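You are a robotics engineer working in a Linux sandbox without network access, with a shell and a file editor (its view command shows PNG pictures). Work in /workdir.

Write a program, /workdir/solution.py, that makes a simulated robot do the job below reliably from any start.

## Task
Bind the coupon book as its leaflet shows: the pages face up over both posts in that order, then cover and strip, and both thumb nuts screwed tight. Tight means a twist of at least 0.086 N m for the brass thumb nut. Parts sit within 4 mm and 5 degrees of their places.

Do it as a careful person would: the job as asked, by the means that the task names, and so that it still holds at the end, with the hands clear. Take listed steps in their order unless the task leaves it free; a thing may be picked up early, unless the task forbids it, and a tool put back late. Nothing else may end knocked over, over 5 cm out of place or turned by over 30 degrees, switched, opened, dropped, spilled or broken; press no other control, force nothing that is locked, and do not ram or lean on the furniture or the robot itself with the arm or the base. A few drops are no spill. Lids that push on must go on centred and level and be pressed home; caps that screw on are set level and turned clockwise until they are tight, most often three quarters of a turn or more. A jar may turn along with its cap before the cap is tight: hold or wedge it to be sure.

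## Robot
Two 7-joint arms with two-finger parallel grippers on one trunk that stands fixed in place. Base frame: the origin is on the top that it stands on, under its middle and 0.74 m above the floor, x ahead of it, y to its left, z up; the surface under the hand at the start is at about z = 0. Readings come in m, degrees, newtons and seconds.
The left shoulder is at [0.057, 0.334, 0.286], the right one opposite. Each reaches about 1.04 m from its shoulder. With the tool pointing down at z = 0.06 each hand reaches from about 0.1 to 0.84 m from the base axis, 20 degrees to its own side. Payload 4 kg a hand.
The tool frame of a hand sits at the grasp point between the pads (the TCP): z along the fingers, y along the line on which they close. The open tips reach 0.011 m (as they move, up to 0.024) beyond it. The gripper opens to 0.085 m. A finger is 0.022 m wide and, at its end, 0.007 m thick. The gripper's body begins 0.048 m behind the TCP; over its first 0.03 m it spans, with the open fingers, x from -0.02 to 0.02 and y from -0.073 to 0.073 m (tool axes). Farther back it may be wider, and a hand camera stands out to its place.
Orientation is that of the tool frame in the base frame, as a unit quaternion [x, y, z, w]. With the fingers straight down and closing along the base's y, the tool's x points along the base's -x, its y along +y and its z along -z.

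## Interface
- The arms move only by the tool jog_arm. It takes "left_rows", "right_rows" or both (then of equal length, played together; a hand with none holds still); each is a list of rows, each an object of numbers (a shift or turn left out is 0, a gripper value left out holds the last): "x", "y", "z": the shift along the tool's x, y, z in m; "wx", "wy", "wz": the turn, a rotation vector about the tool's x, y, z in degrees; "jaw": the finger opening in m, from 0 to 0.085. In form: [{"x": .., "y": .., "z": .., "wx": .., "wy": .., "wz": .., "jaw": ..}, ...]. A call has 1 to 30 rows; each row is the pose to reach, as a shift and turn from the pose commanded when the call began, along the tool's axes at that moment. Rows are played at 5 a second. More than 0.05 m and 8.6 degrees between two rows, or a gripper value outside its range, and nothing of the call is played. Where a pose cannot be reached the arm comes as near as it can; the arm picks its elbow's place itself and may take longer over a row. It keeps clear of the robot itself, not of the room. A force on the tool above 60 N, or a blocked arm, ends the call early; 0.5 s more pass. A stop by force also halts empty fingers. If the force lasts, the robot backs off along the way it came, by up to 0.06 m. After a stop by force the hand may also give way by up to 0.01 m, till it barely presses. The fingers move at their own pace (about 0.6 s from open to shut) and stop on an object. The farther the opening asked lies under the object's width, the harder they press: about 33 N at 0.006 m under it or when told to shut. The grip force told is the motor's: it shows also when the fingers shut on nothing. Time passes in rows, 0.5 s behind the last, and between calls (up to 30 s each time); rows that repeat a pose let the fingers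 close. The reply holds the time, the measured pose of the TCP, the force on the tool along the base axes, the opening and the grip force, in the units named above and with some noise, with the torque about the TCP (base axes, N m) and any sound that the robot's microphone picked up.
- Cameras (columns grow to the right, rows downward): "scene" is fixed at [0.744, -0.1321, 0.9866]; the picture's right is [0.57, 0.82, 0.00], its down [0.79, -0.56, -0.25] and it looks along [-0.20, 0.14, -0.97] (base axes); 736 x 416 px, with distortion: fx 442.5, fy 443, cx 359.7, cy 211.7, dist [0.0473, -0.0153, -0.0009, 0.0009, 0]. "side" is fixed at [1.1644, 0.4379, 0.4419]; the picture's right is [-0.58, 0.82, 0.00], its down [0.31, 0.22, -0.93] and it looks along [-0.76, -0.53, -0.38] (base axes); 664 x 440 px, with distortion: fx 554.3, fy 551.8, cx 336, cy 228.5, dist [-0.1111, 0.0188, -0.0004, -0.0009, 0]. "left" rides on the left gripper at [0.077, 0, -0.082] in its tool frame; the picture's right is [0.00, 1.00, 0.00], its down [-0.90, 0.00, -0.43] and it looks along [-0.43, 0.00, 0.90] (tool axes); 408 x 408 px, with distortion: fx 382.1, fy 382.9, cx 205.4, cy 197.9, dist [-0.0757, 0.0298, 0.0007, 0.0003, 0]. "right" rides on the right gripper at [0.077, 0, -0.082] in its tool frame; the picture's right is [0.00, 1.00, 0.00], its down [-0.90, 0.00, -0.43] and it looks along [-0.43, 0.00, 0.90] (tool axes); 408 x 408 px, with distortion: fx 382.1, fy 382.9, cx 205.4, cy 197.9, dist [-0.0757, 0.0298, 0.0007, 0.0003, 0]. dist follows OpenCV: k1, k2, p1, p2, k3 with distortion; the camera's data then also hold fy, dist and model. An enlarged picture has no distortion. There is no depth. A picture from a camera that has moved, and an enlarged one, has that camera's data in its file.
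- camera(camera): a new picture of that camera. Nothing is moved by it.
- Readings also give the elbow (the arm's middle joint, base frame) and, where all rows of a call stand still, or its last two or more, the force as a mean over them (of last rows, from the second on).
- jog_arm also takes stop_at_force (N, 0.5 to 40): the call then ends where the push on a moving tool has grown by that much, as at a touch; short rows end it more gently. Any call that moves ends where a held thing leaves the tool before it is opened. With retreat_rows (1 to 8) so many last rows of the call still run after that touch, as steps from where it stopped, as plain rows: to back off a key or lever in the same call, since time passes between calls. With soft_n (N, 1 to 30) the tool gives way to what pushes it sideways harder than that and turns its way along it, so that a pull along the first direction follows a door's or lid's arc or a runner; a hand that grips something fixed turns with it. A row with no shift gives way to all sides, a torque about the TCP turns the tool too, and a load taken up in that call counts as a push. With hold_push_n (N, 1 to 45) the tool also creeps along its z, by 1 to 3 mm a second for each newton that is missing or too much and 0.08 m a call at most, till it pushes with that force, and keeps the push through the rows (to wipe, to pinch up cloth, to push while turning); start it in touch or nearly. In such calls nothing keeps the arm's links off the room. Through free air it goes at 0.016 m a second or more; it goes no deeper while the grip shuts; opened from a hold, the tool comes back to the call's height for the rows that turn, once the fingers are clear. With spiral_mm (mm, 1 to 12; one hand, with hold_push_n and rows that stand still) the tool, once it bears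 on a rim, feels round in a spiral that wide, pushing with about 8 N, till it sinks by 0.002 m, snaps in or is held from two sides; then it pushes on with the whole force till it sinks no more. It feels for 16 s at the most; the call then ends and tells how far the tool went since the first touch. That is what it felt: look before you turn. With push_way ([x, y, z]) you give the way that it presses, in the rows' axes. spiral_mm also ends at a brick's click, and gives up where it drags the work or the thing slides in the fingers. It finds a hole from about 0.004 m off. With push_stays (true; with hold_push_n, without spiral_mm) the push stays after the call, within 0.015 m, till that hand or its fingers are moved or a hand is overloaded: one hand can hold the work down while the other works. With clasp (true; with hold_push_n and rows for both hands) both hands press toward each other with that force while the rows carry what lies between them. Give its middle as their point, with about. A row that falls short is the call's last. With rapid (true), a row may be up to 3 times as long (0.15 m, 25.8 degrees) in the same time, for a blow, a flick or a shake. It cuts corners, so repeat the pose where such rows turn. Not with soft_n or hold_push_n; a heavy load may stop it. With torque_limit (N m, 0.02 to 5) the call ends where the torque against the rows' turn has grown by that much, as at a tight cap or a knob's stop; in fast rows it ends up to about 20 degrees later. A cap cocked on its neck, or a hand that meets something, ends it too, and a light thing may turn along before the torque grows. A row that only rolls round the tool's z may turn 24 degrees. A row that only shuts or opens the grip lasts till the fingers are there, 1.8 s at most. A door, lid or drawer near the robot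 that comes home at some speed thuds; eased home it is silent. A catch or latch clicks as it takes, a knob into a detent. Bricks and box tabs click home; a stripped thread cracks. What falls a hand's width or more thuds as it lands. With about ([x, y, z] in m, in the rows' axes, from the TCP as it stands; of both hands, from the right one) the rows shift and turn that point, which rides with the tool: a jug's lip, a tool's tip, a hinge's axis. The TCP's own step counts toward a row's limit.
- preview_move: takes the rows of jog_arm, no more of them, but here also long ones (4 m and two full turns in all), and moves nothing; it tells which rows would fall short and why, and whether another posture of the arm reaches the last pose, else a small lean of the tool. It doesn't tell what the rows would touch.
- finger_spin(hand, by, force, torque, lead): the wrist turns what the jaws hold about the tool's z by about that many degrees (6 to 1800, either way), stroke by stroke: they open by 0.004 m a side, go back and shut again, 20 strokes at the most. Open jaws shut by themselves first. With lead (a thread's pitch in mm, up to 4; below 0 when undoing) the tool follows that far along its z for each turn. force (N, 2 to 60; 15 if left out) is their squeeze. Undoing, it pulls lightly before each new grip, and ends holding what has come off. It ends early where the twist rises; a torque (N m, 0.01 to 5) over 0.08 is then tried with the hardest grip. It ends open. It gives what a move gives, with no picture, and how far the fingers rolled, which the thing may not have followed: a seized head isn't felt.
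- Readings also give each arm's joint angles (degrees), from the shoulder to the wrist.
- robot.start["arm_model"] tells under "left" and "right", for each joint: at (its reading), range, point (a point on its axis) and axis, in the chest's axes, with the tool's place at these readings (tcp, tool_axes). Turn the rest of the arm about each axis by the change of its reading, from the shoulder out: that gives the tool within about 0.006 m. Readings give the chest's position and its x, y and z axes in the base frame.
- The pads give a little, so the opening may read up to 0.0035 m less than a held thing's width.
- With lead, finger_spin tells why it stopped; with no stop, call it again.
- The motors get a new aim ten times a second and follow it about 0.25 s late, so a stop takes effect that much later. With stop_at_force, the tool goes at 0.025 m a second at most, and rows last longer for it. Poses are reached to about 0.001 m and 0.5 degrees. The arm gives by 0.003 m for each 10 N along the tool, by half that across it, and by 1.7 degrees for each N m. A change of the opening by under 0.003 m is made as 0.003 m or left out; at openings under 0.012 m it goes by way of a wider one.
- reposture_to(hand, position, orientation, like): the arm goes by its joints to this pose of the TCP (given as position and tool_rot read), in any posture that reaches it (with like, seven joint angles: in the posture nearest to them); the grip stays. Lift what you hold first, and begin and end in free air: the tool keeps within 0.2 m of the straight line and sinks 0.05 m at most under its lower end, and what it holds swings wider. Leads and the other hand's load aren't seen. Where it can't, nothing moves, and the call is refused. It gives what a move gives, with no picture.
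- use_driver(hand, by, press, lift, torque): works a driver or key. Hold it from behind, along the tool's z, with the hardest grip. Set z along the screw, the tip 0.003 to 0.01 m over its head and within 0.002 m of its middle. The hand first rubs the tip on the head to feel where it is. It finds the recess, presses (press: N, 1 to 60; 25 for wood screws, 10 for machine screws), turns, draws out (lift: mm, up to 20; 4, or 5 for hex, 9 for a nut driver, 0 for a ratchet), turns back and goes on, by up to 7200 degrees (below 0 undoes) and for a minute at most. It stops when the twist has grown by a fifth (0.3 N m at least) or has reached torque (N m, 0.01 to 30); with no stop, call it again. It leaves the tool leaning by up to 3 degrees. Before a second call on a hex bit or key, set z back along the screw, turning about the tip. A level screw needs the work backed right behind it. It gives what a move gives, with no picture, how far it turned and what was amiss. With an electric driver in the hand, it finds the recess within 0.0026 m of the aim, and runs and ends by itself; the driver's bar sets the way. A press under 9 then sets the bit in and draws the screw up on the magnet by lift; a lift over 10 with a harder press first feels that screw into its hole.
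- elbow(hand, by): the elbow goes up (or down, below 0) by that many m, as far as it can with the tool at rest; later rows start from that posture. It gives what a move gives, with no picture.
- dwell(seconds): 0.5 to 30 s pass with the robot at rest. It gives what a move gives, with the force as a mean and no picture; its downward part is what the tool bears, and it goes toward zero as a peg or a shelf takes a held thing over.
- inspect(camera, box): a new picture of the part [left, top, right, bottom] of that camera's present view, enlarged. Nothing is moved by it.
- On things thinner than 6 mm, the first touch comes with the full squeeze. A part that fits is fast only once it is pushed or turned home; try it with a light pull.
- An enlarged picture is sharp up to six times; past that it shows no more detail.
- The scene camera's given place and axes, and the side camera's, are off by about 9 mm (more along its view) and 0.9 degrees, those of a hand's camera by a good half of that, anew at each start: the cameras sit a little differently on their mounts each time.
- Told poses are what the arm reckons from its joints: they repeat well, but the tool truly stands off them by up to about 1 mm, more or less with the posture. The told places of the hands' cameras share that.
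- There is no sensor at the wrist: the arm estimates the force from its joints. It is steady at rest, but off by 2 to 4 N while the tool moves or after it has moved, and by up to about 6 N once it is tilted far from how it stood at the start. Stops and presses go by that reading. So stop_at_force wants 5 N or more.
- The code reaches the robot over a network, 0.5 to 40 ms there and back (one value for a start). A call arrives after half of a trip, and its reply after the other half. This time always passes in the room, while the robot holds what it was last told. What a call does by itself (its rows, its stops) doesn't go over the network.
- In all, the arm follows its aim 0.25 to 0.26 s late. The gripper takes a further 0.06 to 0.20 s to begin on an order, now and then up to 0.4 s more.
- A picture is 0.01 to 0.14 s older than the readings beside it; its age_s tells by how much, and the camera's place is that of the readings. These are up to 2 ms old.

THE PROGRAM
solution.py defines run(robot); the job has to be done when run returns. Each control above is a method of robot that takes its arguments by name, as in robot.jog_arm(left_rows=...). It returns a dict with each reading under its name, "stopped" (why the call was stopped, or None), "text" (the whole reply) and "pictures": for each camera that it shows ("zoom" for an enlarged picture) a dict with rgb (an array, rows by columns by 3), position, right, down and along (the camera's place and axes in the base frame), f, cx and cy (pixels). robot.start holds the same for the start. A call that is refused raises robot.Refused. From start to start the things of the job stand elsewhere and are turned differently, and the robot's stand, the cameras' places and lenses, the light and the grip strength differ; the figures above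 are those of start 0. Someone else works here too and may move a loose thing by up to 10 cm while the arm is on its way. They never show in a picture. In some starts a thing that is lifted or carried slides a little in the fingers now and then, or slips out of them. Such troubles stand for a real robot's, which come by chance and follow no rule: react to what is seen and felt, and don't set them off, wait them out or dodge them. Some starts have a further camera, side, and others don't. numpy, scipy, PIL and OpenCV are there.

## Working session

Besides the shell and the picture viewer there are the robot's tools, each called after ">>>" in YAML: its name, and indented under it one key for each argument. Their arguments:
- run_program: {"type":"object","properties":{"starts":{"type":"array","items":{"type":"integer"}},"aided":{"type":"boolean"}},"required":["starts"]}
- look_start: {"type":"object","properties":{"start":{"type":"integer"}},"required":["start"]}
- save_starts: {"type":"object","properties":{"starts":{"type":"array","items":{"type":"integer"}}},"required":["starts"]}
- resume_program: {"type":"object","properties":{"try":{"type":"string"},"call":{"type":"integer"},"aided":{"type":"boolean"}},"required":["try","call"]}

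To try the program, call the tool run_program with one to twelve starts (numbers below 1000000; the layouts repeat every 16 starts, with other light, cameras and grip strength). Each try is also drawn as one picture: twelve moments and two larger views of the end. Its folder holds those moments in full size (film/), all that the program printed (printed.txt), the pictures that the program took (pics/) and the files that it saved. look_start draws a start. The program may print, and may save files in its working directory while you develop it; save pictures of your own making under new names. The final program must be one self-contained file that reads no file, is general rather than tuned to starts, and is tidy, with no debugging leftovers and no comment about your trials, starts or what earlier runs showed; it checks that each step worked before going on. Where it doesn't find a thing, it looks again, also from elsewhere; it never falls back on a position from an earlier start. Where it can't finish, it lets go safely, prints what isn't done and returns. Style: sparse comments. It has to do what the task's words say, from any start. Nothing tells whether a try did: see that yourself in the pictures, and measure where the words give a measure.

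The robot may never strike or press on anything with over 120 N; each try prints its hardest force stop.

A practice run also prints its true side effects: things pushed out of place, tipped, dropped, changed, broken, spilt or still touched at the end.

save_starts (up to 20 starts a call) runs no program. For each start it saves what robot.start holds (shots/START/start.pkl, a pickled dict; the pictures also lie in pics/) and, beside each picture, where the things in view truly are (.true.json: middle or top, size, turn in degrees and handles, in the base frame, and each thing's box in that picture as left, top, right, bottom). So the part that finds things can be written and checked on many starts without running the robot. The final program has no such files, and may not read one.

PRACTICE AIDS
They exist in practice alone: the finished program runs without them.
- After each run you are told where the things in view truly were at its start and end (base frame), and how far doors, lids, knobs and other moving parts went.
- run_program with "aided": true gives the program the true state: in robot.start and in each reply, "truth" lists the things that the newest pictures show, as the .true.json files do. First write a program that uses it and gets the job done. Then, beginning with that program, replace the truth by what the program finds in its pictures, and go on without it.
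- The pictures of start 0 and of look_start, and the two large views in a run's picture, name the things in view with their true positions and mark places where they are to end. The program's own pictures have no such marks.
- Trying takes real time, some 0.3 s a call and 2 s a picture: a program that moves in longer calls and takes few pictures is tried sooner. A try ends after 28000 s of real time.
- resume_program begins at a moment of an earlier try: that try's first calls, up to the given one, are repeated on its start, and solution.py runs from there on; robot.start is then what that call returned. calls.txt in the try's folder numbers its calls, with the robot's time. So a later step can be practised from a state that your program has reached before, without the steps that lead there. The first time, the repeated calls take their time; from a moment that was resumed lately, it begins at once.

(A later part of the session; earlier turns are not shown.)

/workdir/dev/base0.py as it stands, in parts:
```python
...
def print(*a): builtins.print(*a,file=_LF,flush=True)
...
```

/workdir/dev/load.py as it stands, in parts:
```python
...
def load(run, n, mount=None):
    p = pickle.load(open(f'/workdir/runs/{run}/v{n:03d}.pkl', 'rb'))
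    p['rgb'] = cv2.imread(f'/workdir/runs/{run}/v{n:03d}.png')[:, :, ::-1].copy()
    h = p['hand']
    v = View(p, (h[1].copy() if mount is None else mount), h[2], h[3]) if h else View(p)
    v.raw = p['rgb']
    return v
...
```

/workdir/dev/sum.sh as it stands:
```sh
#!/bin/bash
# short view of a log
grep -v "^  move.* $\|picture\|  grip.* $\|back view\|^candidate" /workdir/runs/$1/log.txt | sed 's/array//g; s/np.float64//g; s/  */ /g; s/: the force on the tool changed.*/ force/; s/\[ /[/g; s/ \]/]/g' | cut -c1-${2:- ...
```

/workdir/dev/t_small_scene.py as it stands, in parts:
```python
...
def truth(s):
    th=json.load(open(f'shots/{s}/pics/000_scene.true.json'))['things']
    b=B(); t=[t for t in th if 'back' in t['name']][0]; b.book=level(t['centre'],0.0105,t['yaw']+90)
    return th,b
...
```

View /workdir/runs/018_start21/film.png

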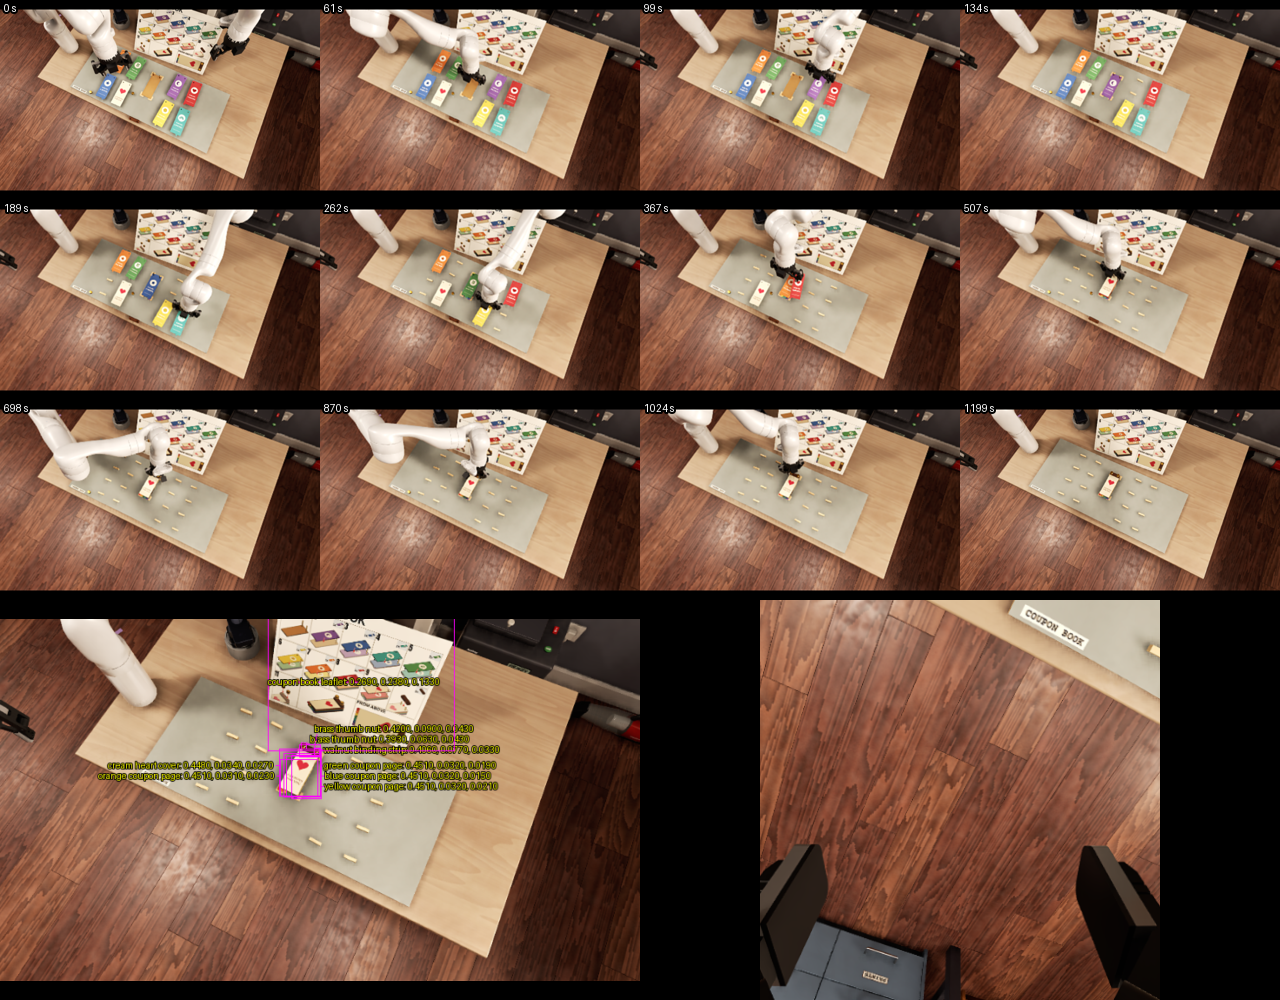

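```bash
cd /workdir && for s in 19 31; do echo == $s; dev/sum.sh 018_start$s 170 | grep -v "^still there\|^grasp\|^held .*(0, 0, 0)\|^sheet .* 0\.[89][0-9]*$"; done
```

```text
== 19
mount right [0.25 4.35 1.89] [0.3 0.13 -0.11] [439.89 99.86 10.5] -179.734 0.791
mount left [1.69 -5.7 -7.65] [-0.22 0.17 0.35] [440.05 99.84 10.5] -179.963 0.757
posts [-0.12 -0.15 -0.02 -0.08 -0.15 0.03] 0.596 (0, -1.5)
sunk 24.464 holes [-0.4 0.09]
seated purple page [0.39 -0.19 0.17 0.53 -0.19 0.06] -0.201 0.175 [0.84 0.84 0.84] True
posts [-0.16 -0.1 0.02 -0.21 -0.1 -0.] 0.698 (0, -1.5)
 move right [394.59 100.03 35.25] miss [0.65 0.6 17.05] [0.21 -0.01 -0.21] F [-0.9, 0.4, 1.1] jaw 0.056 18.0 q [28. 57. -47. 83. -135. -59. -85.] 165.1 stopped in row 10 
sunk 6.756 holes [0.2 -0.21]
seated blue page [-0.19 0.29 0.46 -0.35 0.28 0.22] 0.246 0.388 [0.83 0.83 0.83] True
posts [-0.03 -0.15 0.41 -0.04 -0.15 0.41] 0.717 (0, -1.5)
sunk 22.985 holes [-0.2 -0.17]
seated teal page [0.04 -0.03 0.43 0.1 -0.03 0.48] -0.089 0.147 [0.88 0.9 0.89] True
posts [-0.14 -0.34 0.27 -0.35 -0.34 0.22] 0.712 (0, -1.5)
sunk 18.95 holes [-0.17 -0.34]
seated green page [-0. 0.08 -0.02 0.21 0.08 0.09] -0.318 0.225 [0.86 0.86 0.86] True
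posts [-0.39 0.08 0.28 -0.54 0.08 0.28] 0.625 (0, -1.5)
 move left [394.02 100.36 41.86] miss [-0.49 -0.5 11.15] [-0.18 -0.17 -0.38] F [-1.9, -0.8, 0.9] jaw 0.056 17.9 q [4. 44. -45. 113. -135. -41. -76.] 291.0 stopped in row 
sunk 7.252 holes [-0.95 0.96]
seated yellow page [0.5 -0.25 0.37 0.37 -0.25 0.35] 0.198 0.211 [0.87 0.87 0.55] True
posts [-0.52 -0.09 -0.03 -0.66 -0.09 -0.03] 0.737 (0, 0)
sunk 15.318 holes [0.69 -0.22]
seated orange page [-0.21 0.25 1. -0.43 0.25 0.87] 0.329 0.41 [0.83 0.82 0.82] True
posts [-0.26 -0.1 0.1 -0.59 -0.11 0.11] 0.594 (0, -1.5)
sunk 14.688 holes [0.12 -0.49]
seated red page [-0.05 0.23 -0.26 -0.34 0.23 -0.27] 0.444 0.109 [0.88 0.88 0.88] True
posts [-0.4 -0.03 0.22 -0.4 -0.03 0.2] 0.562 (0, -1.5)
 move left [394.78 100.05 47.36] miss [0.46 0.01 6.54] [-0.26 -0.18 0.15] F [-0.3, -0.5, -1.0] jaw 0.056 19.0 q [4. 44. -44. 112. -136. -43. -76.] 409.3 stopped in row 8 
sunk 7.297 holes [0.57 0.21]
seated cover [-0.13 -0.26 -0.25 -0.08 -0.26 -0.18] -0.071 0.127 [0.92 0.92 0.92] True
small strip [((1.5), ([585.05, 82.36])), ((0.45), ([611.3 , 56.11])), ((0.35), ([557.55, 96.11]))]
fit strip [582.93 82.46 13.32] 164.523 179.405 [0.89 0.89 0.32 0.21 0.45 0.89 0.89 0.89 0.38 0.19 0.36 0.89]
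posts [-0.32 -0.09 0.07 -0.33 -0.09 0.05] 0.682 (0, -1.5)
 move left [379.2 100.13 52.61] miss [0.12 0.38 7.4] [0.1 0.62 0.29] F [-1.3, -0.5, 1.0] jaw 0.056 19.5 q [6. 42. -44. 114. -136. -43. -77.] 464.9 stopped in row 9 (left 
sunk 7.849 holes [0. -0.26]
seated strip [-0.17 -0.37 -1.12 0.07 -0.37 -0.97] -0.354 1.474 [0.93 0.93 0.34] True
small nut [((0.9), ([623.8 , 34.86]))]
fit nut [622.95 34.71 15.37] 90.151 2.798 [0.83 0.42 0.62 0.61 0.39 0.39 0.59 0.83 0.42 0.61 0.61 0.41 0.39 0.59]
shade top [1.0074232816696167, 1.0792958736419678]
posts [-0.38 -0.3 0.01] 0.79 (0, 0)
 move left [379.01 118.68 65.6] miss [0.4 0.76 6.2] [0.1 -0.61 -0.48] F [-0.1, -0.6, 0.6] jaw 0.015 17.9 q [5. 39. -43. 117. -136. -41. -76.] 516.1 stopped in row 11 (lef
sunk 0.802
strip on posts [0.09 0.14 -0.36] 0.964 [0.73 0.73 0.52]
strip on posts [0.14 0.34 -0.05] 2.008 [0.79 0.78 0.35]
pull 0.335
lay 0.023 [439.37 409.76 35.86] -179.963 11.171
 preview every row is in reach
 move left [439.37 409.76 29.86] miss [-1.05 -0.54 7.34] [-0. 0.11 0.42] F [-0.4, 0.6, 0.2] jaw 0.015 18.0 q [-41. 44. -42. 117. -131. -38. -35.] 530.8 stopped in row 10 
sheet cover 0.96 [440.28 100.03 27.53] 179.917 0.352 0.767
book (([0.23, 0.19]), (-0.12000251949948758))
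small nut [((0.92), ([439.85, 409.84])), ((0.2), ([508.6 , 329.84])), ((0.16), ([428.6 , 329.84]))]
fit nut [439.26 410.14 14.65] 88.846 0.455 [0.86 0.47 0.63 0.37 0.37 0.45 0.64 0.86 0.47 0.63 0.53 0.41 0.45 0.64]
shade top [1.0511541366577148, 0.7026305198669434]
posts [-0.57 -0.1 0.09] 0.781 (0, 0)
 move left [380.56 118.94 65.84] miss [-0.07 0.53 2.96] [0.08 0.08 -0.38] F [-0.4, 0.1, -0.6] jaw 0.015 18.3 q [4. 40. -43. 116. -139. -41. -72.] 575.1 stopped in row 14 
sunk 4.041
strip on posts [-0.04 -0.06 -0.44] 1.084 [0.7 0.69 0.51]
strip on posts [-0.02 -0.01 2.93] 1.363 [0.74 0.79 0.78]
pull 3.384
strip on posts [0.39 -1.06 -0.92] 0.122 [0.79 0.75 0.17]
nut on post 0 [0.2 0.63 4.88] 0.605 [0.56 0.57 0.83 0.81]
spin 720 0.12 720.0 None [380.4 119.3 64.9] 0.256 [-7.3, 52.3, -65.1, 115.7, -119.6, -55.7, 93.1] 640.0
spin 720 0.12 720.0 None [380.7 118.7 65.1] 0.413 [-7.0, 51.9, -64.4, 115.4, -120.4, -55.3, 94.3] 693.0
spin 720 0.12 681.0 the twist at the wrist rose to the torque asked for [379.9 119.5 64.2] 0.162 [-3.7, 46.7, -56.4, 115.9, -126.2, -48.5, 67.2] 753.3
spin 60 0.16 12.0 the twist at the wrist rose to the torque asked for [379.7 118.5 66.] 0.162 [12.0, 35.7, -30.3, 116.6, -149.4, -35.4, -29.9] 770.3
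strip on posts [0.42 0.04 -0.66] 0.109 [0.77 0.77 0.62]
nut on post 0 [-0.07 -0.2 0.1] 0.689 [0.7 0.7 0.7 0.31]
small nut [((0.91), ([557.55, 163.61])), ((0.18), ([595.05, 212.36]))]
fit nut [557.06 164.8 15.34] 89.841 1.427 [0.87 0.41 0.6 0.6 0.39 0.42 0.62 0.86 0.42 0.6 0.46 0.4 0.41 0.63]
shade top [0.9567697644233704, 1.0545368194580078]
posts [-0.44 0.19 0.06] 0.78 (0, 0)
 move left [380.04 79.97 65.62] miss [0.3 -0.08 3.58] [-0.28 -0.1 -0.14] F [0.7, 0.2, 0.2] jaw 0.015 19.0 q [9. 42. -45. 112. -136. -45. -79.] 818.8 stopped in row 13 (le
sunk 3.417
strip on posts [0.1 0.05 1.25] 0.619 [0.69 0.68 0.68]
strip on posts [0.01 0.15 3.83] 1.01 [0.22 0.75 0.75]
pull 2.859
strip on posts [0.54 -0.39 -0.81] 0.156 [0.69 0.68 0.5]
nut on post 1 [0.18 -0.16 4.77] 0.307 [0.61 0.77 0.75 0.74]
spin 720 0.12 720.0 None [379.4 81.4 64.7] 0.697 [-1.7, 53.6, -64.8, 112.5, -119.1, -56.9, 94.2] 884.2
spin 720 0.12 720.0 None [379.9 81.2 64.2] 0.617 [-0.8, 53.2, -63.7, 111.6, -120.4, -57.1, 95.7] 937.4
spin 720 0.12 680.0 the twist at the wrist rose to the torque asked for [380.2 81.2 63.2] 0.344 [2.4, 48.5, -55.8, 111.7, -126.6, -50.8, 66.0] 998.0
spin 60 0.16 12.0 the twist at the wrist rose to the torque asked for [380. 81.2 64.5] 0.362 [17.9, 37.2, -28.6, 112.7, -151.0, -36.8, -40.3] 1014.4
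strip on posts [0.63 0.46 -0.82] 0.067 [0.68 0.65 0.54]
nut on post 1 [-0.6 -0.08 0.83] 0.272 [0.74 0.76 0.76 0.15]
spin 90 0.12 9.0 the twist at the wrist rose to the torque asked for [380.4 119.2 65.5] 0.115 [11.7, 35.9, -30.3, 116.3, -149.7, -35.7, -38.1] 1035.3
== 31
mount right [0.85 6.6 -1.56] [-0.48 -0.09 0.27] [440.54 99.88 10.5] 179.827 0.814
mount left [0.83 -4.59 4.95] [-0.53 -0.24 0.49] [440.3 100.27 10.5] 179.991 0.788
posts [0.14 0.22 0.49 0.06 0.22 0.47] 0.575 (0, -1.5)
sunk 25.869 holes [0.69 -0.37]
seated purple page [-0.69 0.6 0.11 -0.65 0.6 0.09] -0.063 0.086 [0.8 0.8 0.47] True
posts [-0.49 -0.18 0.39 -0.47 -0.18 0.42] 0.746 (0, 0)
sunk 23.25 holes [-0.11 0.34]
seated blue page [0.09 -0.64 0.22 -0.07 -0.64 0.2] 0.241 0.033 [0.79 0.79 0.78] True
posts [-0.43 0.09 0.41 -0.44 0.09 0.3] 0.64 (0, -1.5)
sunk 21.505 holes [0.26 -0.77]
seated teal page [-0.66 0.55 0.22 -0.52 0.55 0.03] -0.216 0.288 [0.83 0.82 0.82] True
posts [-0.45 0.05 0.22 -0.51 0.05 0.19] 0.695 (0, -1.5)
sunk 20.495 holes [0.45 -0.42]
seated green page [-0.69 0.48 0.1 -0.77 0.48 -0.06] 0.107 0.247 [0.77 0.76 0.76] True
posts [-0.57 0.08 0.33 -0.52 0.08 0.27] 0.663 (0, -1.5)
sunk 18.697 holes [0.82 0.46]
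seated yellow page [-0.71 -0.34 -0.21 -0.68 -0.34 -0.26] -0.057 0.13 [0.93 0.93 0.92] True
posts [-0.55 -0.1 0.24 -0.58 -0.1 0.18] 0.775 (0, 0)
 move right [400.86 100.11 43.57] miss [0.49 0.31 6.73] [0.53 0.04 0.04] F [0.1, -1.6, -0.6] jaw 0.056 16.9 q [28. 58. -47. 82. -134. -60. -84.] 321.6 stopped in row 9 (r
sunk 6.471 holes [0.52 -0.05]
seated orange page [-0.34 -0.53 -0.57 -0.3 -0.53 -0.74] -0.058 0.277 [0.86 0.86 0.86] True
posts [-0.63 0.27 0.03 -0.63 0.27 -0.02] 0.68 (0, -1.5)
 move left [400.81 100.08 45.51] miss [-0.08 -1.05 6.99] [-0.21 -0.19 -0.05] F [0.7, 1.5, 1.4] jaw 0.056 17.0 q [5. 45. -43. 111. -136. -44. -74.] 366.1 stopped in row 9 
sunk 6.863 holes [0.23 1.1]
seated red page [0.14 0.08 0.09 -0.11 0.08 -0.01] 0.377 0.144 [0.87 0.87 0.44] True
posts [-0.68 -0.24 0.21 -0.56 -0.24 0.21] 0.584 (0, -1.5)
sunk 14.127 holes [-0.36 0.6]
seated cover [-0.21 -0.73 -0.59 -0.19 -0.73 -0.69] -0.031 0.147 [0.96 0.95 0.39] True
small strip [((0.85), ([429.05, 102.77]))]
fit strip [427.34 99.8 20.51] 86.473 160.905 [0.22 0.2 0.13 0.16 0.16 0.21 0.22 0.16 0.12 0.12 0.15 0.24]
small strip [((0.41), ([292.8 , -147.23])), ((0.4), ([296.55, -109.73])), ((0.35), ([291.55, -182.23]))]
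fit strip [302.79 -162.99 -15.19] 89.43 61.479 [0.12 0.46 0.25 0.4 0.32 0.37 0.11 0.37 0.25 0.22 0.34 0.28]
fit strip [294.84 -129.34 0.44] 97.412 150.161 [0.07 0.41 0.15 0.35 0.26 0.16 0.08 0.38 0.16 0.36 0.28 0.5]
small strip []
small strip [((0.81), ([652.8 , 75.27]))]
fit strip [657.58 73.76 7.93] 94.729 89.583 [0.4 0.4 0.24 0.51 0.9 0.3 0.28 0.28 0.42 0.9 0.9 0.31]
lay 0.463 [445.18 401.9 32.45] 119.991 69.931
 preview every row is in reach
 move left [445.18 401.9 26.45] miss [-2.96 -0.1 2.62] [0.04 0.15 -0.1] F [0.3, -1.3, 0.7] jaw 0.056 20.2 q [-5. 65. -34. 90. -124. -90. 5.] 519.4 stopped in row 11 (left
small strip [((1.22), ([439.1 , 407.77])), ((0.32), ([411.6 , 394.02]))]
fit strip [441.85 408.2 13.19] -150.549 179.293 [0.96 0.36 0.5 0.46 0.42 0.96 0.96 0.96 0.5 0.46 0.42 0.96]
 move left [392.25 100.22 80.11] miss [-9.52 -83.14 3.18] [0.17 0.35 -16.24] F [-0.6, 2.2, -0.9] jaw 0.053 0.1 q [-6. 36. -42. 117. -142. -41. -44.] 555.4 stopped in row 
book (([0.11, 0.99]), (-0.021734959109787868))
small strip []
small strip [((1.33), ([409.05, 232.77])), ((0.37), ([426.55, 257.77])), ((0.3), ([391.55, 207.77]))]
fit strip [411.19 235.07 12.78] -120.486 1.691 [0.93 0.93 0.46 0.4 0.28 0.43 0.93 0.93 0.46 0.4 0.43 0.43]
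posts [-0.54 -0.42 0.14 -0.51 -0.42 0.12] 0.737 (0, 0)
 move left [380.06 100.59 51.72] miss [0.56 -0.59 7.67] [-0.03 -0.18 0.18] F [0.4, -1.2, -1.6] jaw 0.056 17.6 q [6. 42. -43. 115. -135. -41. -78.] 613.8 stopped in row 9 
sunk 7.771 holes [0.33 0.77]
seated strip [-0.32 -0.51 -0.73 -0.27 -0.51 -0.45] -0.071 1.371 [0.89 0.89 0.34] True
small nut [((0.91), ([570.35, 169.02])), ((0.16), ([595.35, 212.77]))]
fit nut [570.03 168.43 15.6] 91.197 1.679 [0.85 0.4 0.61 0.42 0.4 0.4 0.61 0.85 0.41 0.61 0.42 0.4 0.39 0.61]
shade top [0.9797393083572388, 1.046050786972046]
posts [-0.48 -0.25 0.14] 0.782 (0, 0)
 move left [380.22 119.38 65.93] miss [-0.49 0.23 3.89] [-0.1 0.08 -0.2] F [-0.2, 1.5, 0.6] jaw 0.015 18.4 q [4. 40. -45. 117. -134. -42. -78.] 665.9 stopped in row 13 (l
sunk 3.128
strip on posts [0.49 0.65 -0.27] 0.111 [0.8 0.8 0.68]
nut on post 0 [0.28 -0.22 4.35] 0.276 [0.57 0.85 0.85 0.85]
spin 720 0.12 720.0 None [379.9 118.4 65.1] 0.472 [-6.6, 51.2, -63.8, 116.2, -119.8, -54.3, 92.9] 724.7
spin 720 0.12 720.0 None [379.8 118.5 64.] 0.923 [-5.9, 51.4, -63.5, 115.5, -120.3, -55.2, 93.1] 777.8
spin 720 0.12 681.0 the twist at the wrist rose to the torque asked for [380.3 119.3 64.1] 0.769 [-3.5, 46.7, -55.9, 115.3, -127.5, -48.7, 63.8] 838.4
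spin 60 0.16 2.0 the twist at the wrist rose to the torque asked for [380.9 119.4 65.5] 0.115 [17.2, 34.0, -22.2, 116.6, -157.3, -33.5, -41.6] 853.4
strip on posts [-0.6 -0.19 -0.13] 0.14 [0.78 0.78 0.33]
nut on post 0 [0.17 0.15 -0.2] 0.191 [0.78 0.75 0.76 0.31]
small nut [((0.47), ([655.26, -12.23]))]
fit nut [656.33 -11.13 7.63] 85.744 96.254 [0.51 0.87 0.86 0.6 0.66 0.64 0.87 0.54 0.88 0.87 0.69 0.7 0.64 0.87]
shade end [0.13001084327697754]
lay 0.404 [520.26 -194.45 32.38] -90.009 73.227
 preview every row is in reach
small nut [((0.9), ([521.5 , -205.99])), ((0.2), ([596.5 , -129.74])), ((0.17), ([511.5 , -133.49]))]
fit nut [520.32 -205.58 15.62] 89.306 3.679 [0.8 0.44 0.54 0.6 0.36 0.32 0.58 0.8 0.43 0.54 0.41 0.29 0.33 0.58]
shade top [1.0347660779953003, 1.0441417694091797]
posts [-0.08 -0.41 0.13] 0.819 (0, 0)
 move right [378.62 81.13 65.74] miss [0.11 0.06 3.86] [-0.12 0.24 -0.06] F [1.0, -0.4, 0.3] jaw 0.014 18.1 q [36. 47. -30. 91. -148. -50. -80.] 954.7 stopped in row 14 (
sunk 3.136
strip on posts [-0.26 0.13 0.32] 0.341 [0.72 0.72 0.31]
nut on post 1 [0.32 0.04 4.23] 0.689 [0.91 0.91 0.91 0.9]
spin 720 0.12 720.0 None [379.6 81.7 65.3] 1.281 [30.2, 51.1, -38.3, 87.0, -145.2, -55.2, -76.7] 1018.4
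spin 720 0.12 720.0 None [379.5 81.4 64.1] 0.472 [29.8, 51.4, -40.0, 87.9, -142.1, -55.2, -79.5] 1071.9
spin 720 0.12 720.0 None [379.8 81.7 65.1] 0.923 [23.5, 57.7, -55.4, 88.1, -127.5, -63.0, -30.2] 1132.0
spin 720 0.12 2.0 the twist at the wrist rose to the torque asked for [379.7 81.4 65.2] 0.256 [16.8, 73.2, -80.8, 87.8, -107.5, -81.7, 72.3] 1147.5
spin 60 0.16 2.0 the twist at the wrist rose to the torque asked for [378.8 81.6 65.8] 0.0 [17.2, 72.0, -79.1, 87.9, -108.7, -80.3, 68.6] 1161.2
strip on posts [-0.17 0.6 0.1] 0.351 [0.73 0.73 0.67]
nut on post 1 [-0.27 0.18 0.6] 0.304 [0.86 0.86 0.86 0.3]
spin 90 0.12 13.0 the twist at the wrist rose to the torque asked for [380.9 119.4 65.8] 0.162 [22.2, 72.7, -77.7, 80.6, -109.4, -81.1, 71.6] 1191.2
```

```bash
cd /workdir && for s in 20 18; do echo == $s; dev/sum.sh 018_start$s 150 | grep -v "^still there\|^grasp\|^held .*(0, 0, 0)\|^sheet .* 0\.[89][0-9]*$"; done; ls -la --time-style=full-iso runs/018_start*/log.txt
```

```text
== 20
mount right [2.62 4.74 -2.57] [-0.35 -0.12 -0.36] [451.68 -42.3 10.5] -134.574 0.792
mount left [-2.94 -1.04 -4.93] [0.22 0.24 -0.61] [452.38 -42.44 10.5] -134.932 0.747
posts [-0.26 0.22 0.37 -0.34 0.22 0.32] 0.682 (0, -1.5)
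 move left [424.03 -71.11 35.17] miss [-0.29 0.89 16.36] [-0.09 0.08 -0.02] F [1.6, -0.5, 1.4] jaw 0.056 18.7 q [26. 56. -41. 82. -141. -59. -120.] 11
sunk 7.056 holes [0.55 -0.83]
seated purple page [0.66 0.13 0.56 0.53 0.13 0.37] 0.204 0.323 [0.84 0.84 0.84] True
posts [0.11 -0.13 0.17 0.06 -0.13 0.11] 0.757 (0, 0)
 move right [419.61 -75.22 35.65] miss [0.97 -0.01 15.53] [-0.16 0.48 0.1] F [3.4, 0.1, -1.1] jaw 0.056 19.2 q [3. 51. -52. 107. -126. -50. -37.] 161.
sunk 6.873 holes [0.85 0.46]
seated blue page [-0.05 -0.45 -0.09 0.05 -0.45 0.14] -0.138 0.383 [0.86 0.86 0.86] True
 move left [428.41 -66.21 74.38] miss [0.66 0.39 10.01] [-0.1 -0.03 0.13] F [0.4, -0.7, 2.8] jaw 0.053 0.0 q [25. 52. -41. 83. -143. -59. -120.] 196.6
book None
posts [-0.37 0.29 -0.03 -0.44 0.29 -0.05] 0.762 (0, 0)
sunk 27.405 holes [-0.58 0.08]
seated teal page [-0.67 -0.64 0. -0.66 -0.64 0.03] -0.015 0.107 [0.87 0.87 0.87] True
posts [-0.38 0.09 -0.05 -0.44 0.09 -0.15] 0.738 (0, 0)
sunk 18.882 holes [0.05 -0.75]
seated green page [-0.13 0.67 -0.14 -0.39 0.67 -0.16] 0.389 0.23 [0.83 0.83 0.82] True
posts [-0.95 0.73 0.24 -0.94 0.73 0.2] 0.648 (0, -1.5)
 move left [420.91 -75.23 41.6] miss [0.31 0.12 11.4] [0.03 0.14 0.27] F [0.7, -1.6, 1.7] jaw 0.056 19.5 q [27. 55. -40. 83. -141. -57. -122.] 311.5 s
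sunk 6.37 holes [0.43 -0.51]
seated yellow page [-0.29 0.82 0.46 -0.23 0.82 0.34] -0.101 0.299 [0.9 0.9 0.9] True
posts [-0.65 0.3 -0.11 -0.68 0.3 -0.12] 0.689 (0, -1.5)
sunk 13.701 holes [-0.22 -0.99]
seated orange page [-0.41 0.59 -0.84 -0.51 0.59 -0.79] 0.153 0.175 [0.88 0.88 0.88] True
posts [-0.86 0.78 0.07 -1.04 0.78 0.04] 0.606 (0, -1.5)
sunk 13.491 holes [-0.35 -0.26]
seated red page [-0.27 0.85 0.61 -0.45 0.85 0.56] 0.26 0.292 [0.9 0.9 0.9] True
posts [-0.5 0.3 0.16 -0.57 0.3 0.13] 0.692 (0, -1.5)
sunk 12.99 holes [-0.36 0.26]
seated cover [-0.11 -0.39 -0.67 -0.08 -0.39 -0.72] -0.039 0.183 [0.95 0.94 0.43] True
small strip [((1.44), ([568.01, 35.25])), ((0.47), ([519.26, -7.25])), ((0.37), ([558.01, 6.5]))]
fit strip [566.33 33.19 13.24] -120.854 0.259 [0.93 0.93 0.36 0.41 0.49 0.93 0.93 0.93 0.37 0.32 0.49 0.93]
posts [-0.53 0.65 0.07 -0.64 0.65 -0.02] 0.73 (-1.5, 0)
sunk 14.573 holes [0.45 -0.18]
seated strip [-0.44 1.21 -0.41 -0.51 1.21 -0.7] 0.1 1.285 [0.91 0.91 0.39] True
small nut [((0.8), ([693.01, 9.]))]
fit nut [694.86 10.77 6.91] 87.909 2.386 [0.77 0.58 0.45 0.48 0.56 0.45 0.42 0.77 0.59 0.42 0.48 0.56 0.46 0.41]
shade top [1.0006710290908813, 1.0227956771850586]
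posts [-0.78 0.68 0.19] 0.854 (0, 0)
 move left [401.66 -67.21 65.07] miss [-0.41 0.05 3.52] [-0.33 -0.16 -0.41] F [0.8, -0.5, 1.2] jaw 0.014 18.9 q [24. 51. -42. 88. -144. -54. -121.] 54
sunk 3.467
strip on posts [0.05 0.21 0.11] 1.323 [0.77 0.77 0.76]
strip on posts [0.07 -0.12 3.13] 0.293 [0.74 0.74 0.74]
pull 2.943
strip on posts [0.66 -0.25 -0.62] 0.179 [0.81 0.77 0.72]
nut on post 0 [-0.08 0.42 4.89] 0.519 [0.62 0.79 0.83 0.83]
spin 720 0.12 720.0 None [397.6 -71.4 64.5] 0.256 [17.7, 64.1, -66.3, 87.2, -118.7, -70.3, 106.1] 615.4
spin 720 0.12 720.0 None [396.4 -71.5 65.1] 0.648 [18.2, 63.3, -65.3, 87.3, -119.4, -69.7, 105.9] 669.2
spin 720 0.12 680.0 the twist at the wrist rose to the torque asked for [396.8 -71.6 64.5] 0.697 [20.2, 60.1, -58.9, 86.6, -125.4, -66.0, 74.2] 729.7
spin 60 0.16 2.0 the twist at the wrist rose to the torque asked for [397.2 -72.1 65.6] 0.229 [33.7, 47.9, -28.2, 87.9, -153.0, -51.0, -39.1] 745.1
strip on posts [-0.21 -0.42 -0.2] 0.178 [0.81 0.81 0.37]
nut on post 0 [-0.03 0.17 0.6] 0.994 [0.78 0.78 0.78 0.34]
small nut [((0.89), ([553.13, 99.63]))]
fit nut [552.45 98.93 16.01] 89.906 1.408 [0.87 0.6 0.58 0.57 0.61 0.36 0.37 0.85 0.59 0.56 0.58 0.61 0.32 0.33]
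shade top [1.0296167135238647, 1.1002142429351807]
posts [-0.3 -0.26 -0.01] 0.813 (0, 0)
 move left [424.05 -98.28 65.88] miss [-0.63 0.09 4.53] [-0.02 0.14 0.22] F [1.2, 0.5, 2.0] jaw 0.015 19.2 q [30. 56. -41. 76. -142. -63. -121.] 798.6
sunk 2.479
strip on posts [0.07 -0.75 -0.21] 0.144 [0.68 0.68 0.32]
nut on post 1 [-0.26 0.33 5.3] 0.299 [0.6 0.77 0.78 0.78]
spin 720 0.12 720.0 None [423.8 -99.1 64.2] 0.584 [20.9, 67.1, -66.4, 77.7, -118.4, -74.5, 110.1] 858.9
spin 720 0.12 720.0 None [422.7 -97.9 64.5] 0.256 [20.7, 66.5, -65.7, 78.1, -119.3, -73.6, 110.8] 913.0
spin 720 0.12 681.0 the twist at the wrist rose to the torque asked for [424. -97.6 65.1] 0.486 [21.5, 63.6, -60.8, 79.0, -123.2, -69.5, 83.0] 974.8
spin 60 0.16 2.0 the twist at the wrist rose to the torque asked for [422.7 -98.2 65.5] 0.362 [33.6, 52.1, -30.5, 79.3, -151.0, -56.2, -41.9] 991.1
strip on posts [-0.21 -0.68 -0.47] 0.029 [0.7 0.69 0.3]
nut on post 1 [-0.27 0.39 0.61] 0.197 [0.79 0.78 0.77 0.25]
spin 90 0.12 2.0 the twist at the wrist rose to the torque asked for [396.8 -71.7 65.7] 0.229 [25.2, 53.3, -45.3, 87.6, -137.3, -57.3, -49.8] 1014.4
== 18
mount right [2.7 7.27 -5.15] [-0.02 0.49 -0.02] [439.42 99.37 10.5] 179.981 0.808
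mount left [-2.01 0.54 9.27] [-0.09 -0.15 -0.02] [440.14 100.03 10.5] -179.859 0.728
held purple page [-40.29 -0.51 22.63] [-1.15 4.66 0.01] 0.734 (0, 3, 0) was [-39.95 0. 13.73]
posts [-0.21 -0.15 -0.09 -0.17 -0.15 -0.08] 0.581 (0, -1.5)
sunk 29.375 holes [0.78 0.1]
seated purple page [-0.45 -0.42 -0.1 -0.36 -0.42 -0.14] -0.131 0.074 [0.83 0.83 0.83] True
posts [-0.58 -0.12 -0.12 -0.57 -0.12 -0.2] 0.753 (0, 0)
sunk 22.779 holes [-0.22 0.13]
seated blue page [-0.08 -0.17 0.28 -0.23 -0.17 0.18] 0.232 0.22 [0.88 0.88 0.88] True
posts [-0.85 -0.44 -0.17 -0.8 -0.44 -0.17] 0.583 (0, -1.5)
 move left [394.43 100.58 37.25] miss [0.5 0.58 16.05] [-0.25 -0.1 0.37] F [-0.4, 0.8, 2.1] jaw 0.056 16.9 q [4. 44. -44. 112. -134. -42. -77.] 212.8 
held teal page [-46.65 -0.36 14.92] [0.39 0.02 0.08] 0.668 (9, -3, 12) was [-46.56 -0.42 14.68]
sunk 7.085 holes [0.73 -0.81]
seated teal page [0.17 0.04 0.06 0.13 0.04 -0.09] 0.061 0.227 [0.86 0.85 0.85] True
posts [-0.86 -0.48 -0.3 -0.72 -0.48 -0.36] 0.601 (0, -1.5)
sunk 19.964 holes [0.23 -0.1]
seated green page [-0.23 -0.24 -0.1 -0.13 -0.24 -0.17] -0.153 0.137 [0.88 0.88 0.45] True
posts [-0.66 -0.35 0.16 -0.58 -0.35 0.08] 0.623 (0, -1.5)
 move left [394.62 100.78 42.05] miss [-1.17 0.71 10.83] [0.06 0.2 -0.11] F [-1.7, 1.3, 1.8] jaw 0.056 16.5 q [4. 44. -44. 113. -135. -41. -76.] 276.0
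sunk 7.843 holes [-0.68 -0.61]
seated yellow page [-0.35 -0.09 15.82 0.01 -0.09 15.89] -0.55 6.632 [0.23 0.59 0.45] True
seated yellow page [0.58 0.41 0.26 0.72 0.41 0.04] -0.198 0.364 [0.85 0.85 0.43] True
posts [-0.29 0. -0.02 -0.18 0. -0.01] 0.698 (0, -1.5)
 move right [399.36 99.54 44.46] miss [0.88 0.38 7.05] [-0.05 0.61 -0.19] F [0.7, 0.0, 0.5] jaw 0.056 17.4 q [26. 57. -47. 85. -133. -56. -87.] 325.8 
sunk 6.42 holes [0.5 -0.58]
seated orange page [0.23 0.42 -0.18 0.46 0.42 -0.28] -0.357 0.16 [0.89 0.89 0.44] True
posts [-0.71 -0.42 -0.16 -0.5 -0.42 -0.14] 0.574 (0, -1.5)
 move left [400.47 101.04 46.09] miss [0.55 0.25 5.52] [0.14 -0.06 -0.16] F [0.1, 1.1, 0.4] jaw 0.056 17.0 q [4. 44. -43. 112. -137. -41. -73.] 367.9 
sunk 7.429 holes [0.91 -0.05]
seated red page [-0.44 -0.36 -0.27 -0.37 -0.36 -0.11] -0.099 0.254 [0.81 0.74 0.7] True
posts [-0.68 -0.2 0.02 -0.58 -0.2 -0.] 0.579 (0, -1.5)
 move left [394.74 100.56 47.33] miss [0.51 0.08 6.67] [0.06 -0.14 -0.02] F [-1.4, 0.2, -0.5] jaw 0.056 17.3 q [6. 43. -42. 112. -138. -42. -74.] 399.
sunk 6.87 holes [0.17 -0.2]
seated cover [-0.09 0.14 -0.64 -0.13 0.13 -0.78] 0.066 0.22 [0.9 0.9 0.89] True
small strip [((1.16), ([627.64, 88.88])), ((0.4), ([637.64, 117.63])), ((0.33), ([670.14, 138.88]))]
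fit strip [628.24 89.07 12.33] -106.569 1.359 [0.93 0.93 0.43 0.21 0.45 0.93 0.93 0.93 0.43 0.21 0.45 0.93]
posts [-0.83 -0.4 -0.26 -0.77 -0.4 -0.24] 0.634 (0, -1.5)
sunk 13.037 holes [0.08 -0.34]
seated strip [-0.29 -0.22 -1.47 -0.25 -0.23 -1.06] -0.044 1.954 [0.86 0.86 0.35] True
small nut [((0.89), ([543.89, 127.63])), ((0.29), ([515.14, 86.38]))]
fit nut [542.79 127.15 15.28] 90.036 2.194 [0.82 0.42 0.55 0.58 0.33 0.33 0.57 0.82 0.42 0.55 0.58 0.33 0.34 0.57]
shade top [0.9128040075302124, 1.032820701599121]
held nut [0.65 -0.29 21.71] [2.65 -2.06 150.14] 0.903 (0, 3, 0) was [0.81 0. 21.71]
posts [-0.66 -0.24 0.12] 0.742 (0, 0)
 move left [380.84 118.67 65.84] miss [0.17 -0.65 3.54] [-0.02 0.34 0.12] F [-0.2, -1.2, 0.2] jaw 0.015 18.0 q [4. 40. -45. 116. -133. -43. -80.] 503.
sunk 3.436
strip on posts [-0.02 0.07 0.71] 0.923 [0.7 0.68 0.68]
strip on posts [0.11 0.21 3.49] 2.084 [0.74 0.76 0.76]
pull 3.158
strip on posts [0.35 0.85 0.55] 0.291 [0.68 0.68 0.47]
nut on post 0 [0.37 -1.08 5.6] 0.764 [0.13 0.42 0.73 0.72]
spin 720 0.12 720.0 None [380.5 119.2 63.3] 0.344 [-7.4, 52.7, -65.2, 115.6, -119.4, -55.7, 93.0] 569.1
spin 720 0.12 720.0 None [379.5 119.7 63.9] 0.256 [-6.9, 51.3, -63.7, 116.3, -119.9, -53.9, 94.2] 622.6
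spin 720 0.12 704.0 the twist at the wrist rose to the torque asked for [380.5 119. 63.4] 0.256 [-2.2, 45.5, -53.7, 115.8, -128.0, -46.9, 57.0] 683.3
spin 60 0.16 2.0 the twist at the wrist rose to the torque asked for [380.1 118.5 65.7] 0.324 [17.5, 34.0, -22.4, 116.7, -156.7, -33.5, -41.5] 698.6
strip on posts [0.97 -0.18 -1.01] 0.067 [0.73 0.68 0.53]
nut on post 0 [-0.12 0.16 -0.63] 0.232 [0.69 0.68 0.25 0.3]
small nut [((0.9), ([564.4 , 410.13]))]
fit nut [563.81 410.01 14.38] 92.169 0.449 [0.88 0.4 0.57 0.58 0.39 0.38 0.59 0.88 0.42 0.57 0.59 0.39 0.39 0.59]
shade top [0.8281838297843933, 0.8249253034591675]
held nut [3.34 -0.01 21.21] [-20.43 0.32 176.86] 0.827 (0, 3, -12) was [0.37 0. 21.21]
held nut [3.41 0.15 21.21] [-22.35 0.1 176.66] 0.89 (0, 3, 0) was [3.34 -0.01 21.21]
posts [-0.39 0.26 -0.02] 0.827 (0, 0)
 move left [389.16 80.61 63.68] miss [-3.96 0.03 8.3] [0.23 -0.06 -0.19] F [-2.3, 0.5, 2.0] jaw 0.014 17.8 q [2. 52. -51. 98. -148. -60. -63.] 749.9 s
sunk -2.025
strip on posts [0.11 -0.13 0.65] 0.59 [0.71 0.64 0.67]
strip on posts [0.21 -0.02 4.76] 1.695 [0.75 0.75 0.75]
pull 4.257
strip on posts [0.68 0.5 -0.08] 0.172 [0.65 0.6 0.55]
nut on post 1 [0.35 0.17 5.48] 0.424 [0.24 0.71 0.7 0.69]
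spin 720 0.12 720.0 None [381.3 81.8 63.3] 0.835 [-2.5, 54.2, -65.3, 112.3, -119.0, -56.8, 95.0] 816.1
spin 720 0.12 720.0 None [381.6 81.7 63.5] 0.473 [-0.7, 53.1, -63.1, 111.3, -120.9, -56.9, 96.2] 869.3
spin 720 0.12 691.0 the twist at the wrist rose to the torque asked for [380.1 81.4 64.4] 0.362 [3.7, 46.7, -52.8, 111.5, -129.7, -48.9, 53.2] 929.8
spin 60 0.16 13.0 the twist at the wrist rose to the torque asked for [380. 81.2 65.7] 0.324 [20.1, 36.6, -25.5, 112.1, -154.6, -37.2, -34.4] 945.8
strip on posts [0.14 0.75 -1.] 0.136 [0.61 0.52 0.22]
nut on post 1 [-0.38 -0.58 0.22] 0.549 [0.77 0.77 0.78 0.24]
spin 90 0.12 11.0 the twist at the wrist rose to the torque asked for [380. 118.6 64.8] 0.0 [12.2, 35.8, -29.7, 116.4, -149.9, -35.3, -46.3] 966.0
-rw-r--r-- 1 agent agent 48516 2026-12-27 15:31:58.770063454 +0000 runs/018_start18/log.txt
-rw-r--r-- 1 agent agent 52497 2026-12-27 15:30:58.830061388 +0000 runs/018_start19/log.txt
-rw-r--r-- 1 agent agent 49514 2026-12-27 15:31:31.314062507 +0000 runs/018_start20/log.txt
-rw-r--r-- 1 agent agent 62907 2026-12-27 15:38:20.850076622 +0000 runs/018_start21/log.txt
-rw-r--r-- 1 agent agent 58425 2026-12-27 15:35:03.718069828 +0000 runs/018_start31/log.txt
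```

```bash
cd /workdir && python3 - <<'E'
import json,glob,cv2,numpy as np
names=set()
tiles=[]
for s in range(16):
    for f in glob.glob(f'shots/{s}/pics/*.true.json'):
        d=json.load(open(f))
        for t in (d if isinstance(d,list) else d.get('things',d)):
            if 'page' not in t['name'] and t['name'] not in ('cream heart cover','walnut binding strip','brass thumb nut','coupon book back','coupon book board','coupon book leaflet'): print(s,f.split('_')[-1],t['name'],t['centre'],t['size'])
    d=json.load(open(f'shots/{s}/pics/000_scene.true.json'))
    L=[t for t in (d if isinstance(d,list) else d.get('things',d)) if 'leaflet' in t['name']]
    im=cv2.imread(f'shots/{s}/pics/000_scene.png')
    if L:
        l,t,r,b=L[0]['box']; crop=im[max(t,0):b+4,max(l,0):r+4]
    else: crop=im[:200,200:500]
    k=min(480/crop.shape[1],330/crop.shape[0]); c=cv2.resize(crop,None,fx=k,fy=k,interpolation=cv2.INTER_CUBIC)
    T=np.zeros((330,480,3),np.uint8); T[:c.shape[0],:c.shape[1]]=c[:330,:480]; cv2.putText(T,str(s),(5,320),0,0.8,(0,255,0),2); tiles.append(T)
cv2.imwrite('/tmp/a.png',np.vstack([np.hstack(tiles[i:i+4]) for i in range(0,16,4)]))
E
```

```text
(no output)
```

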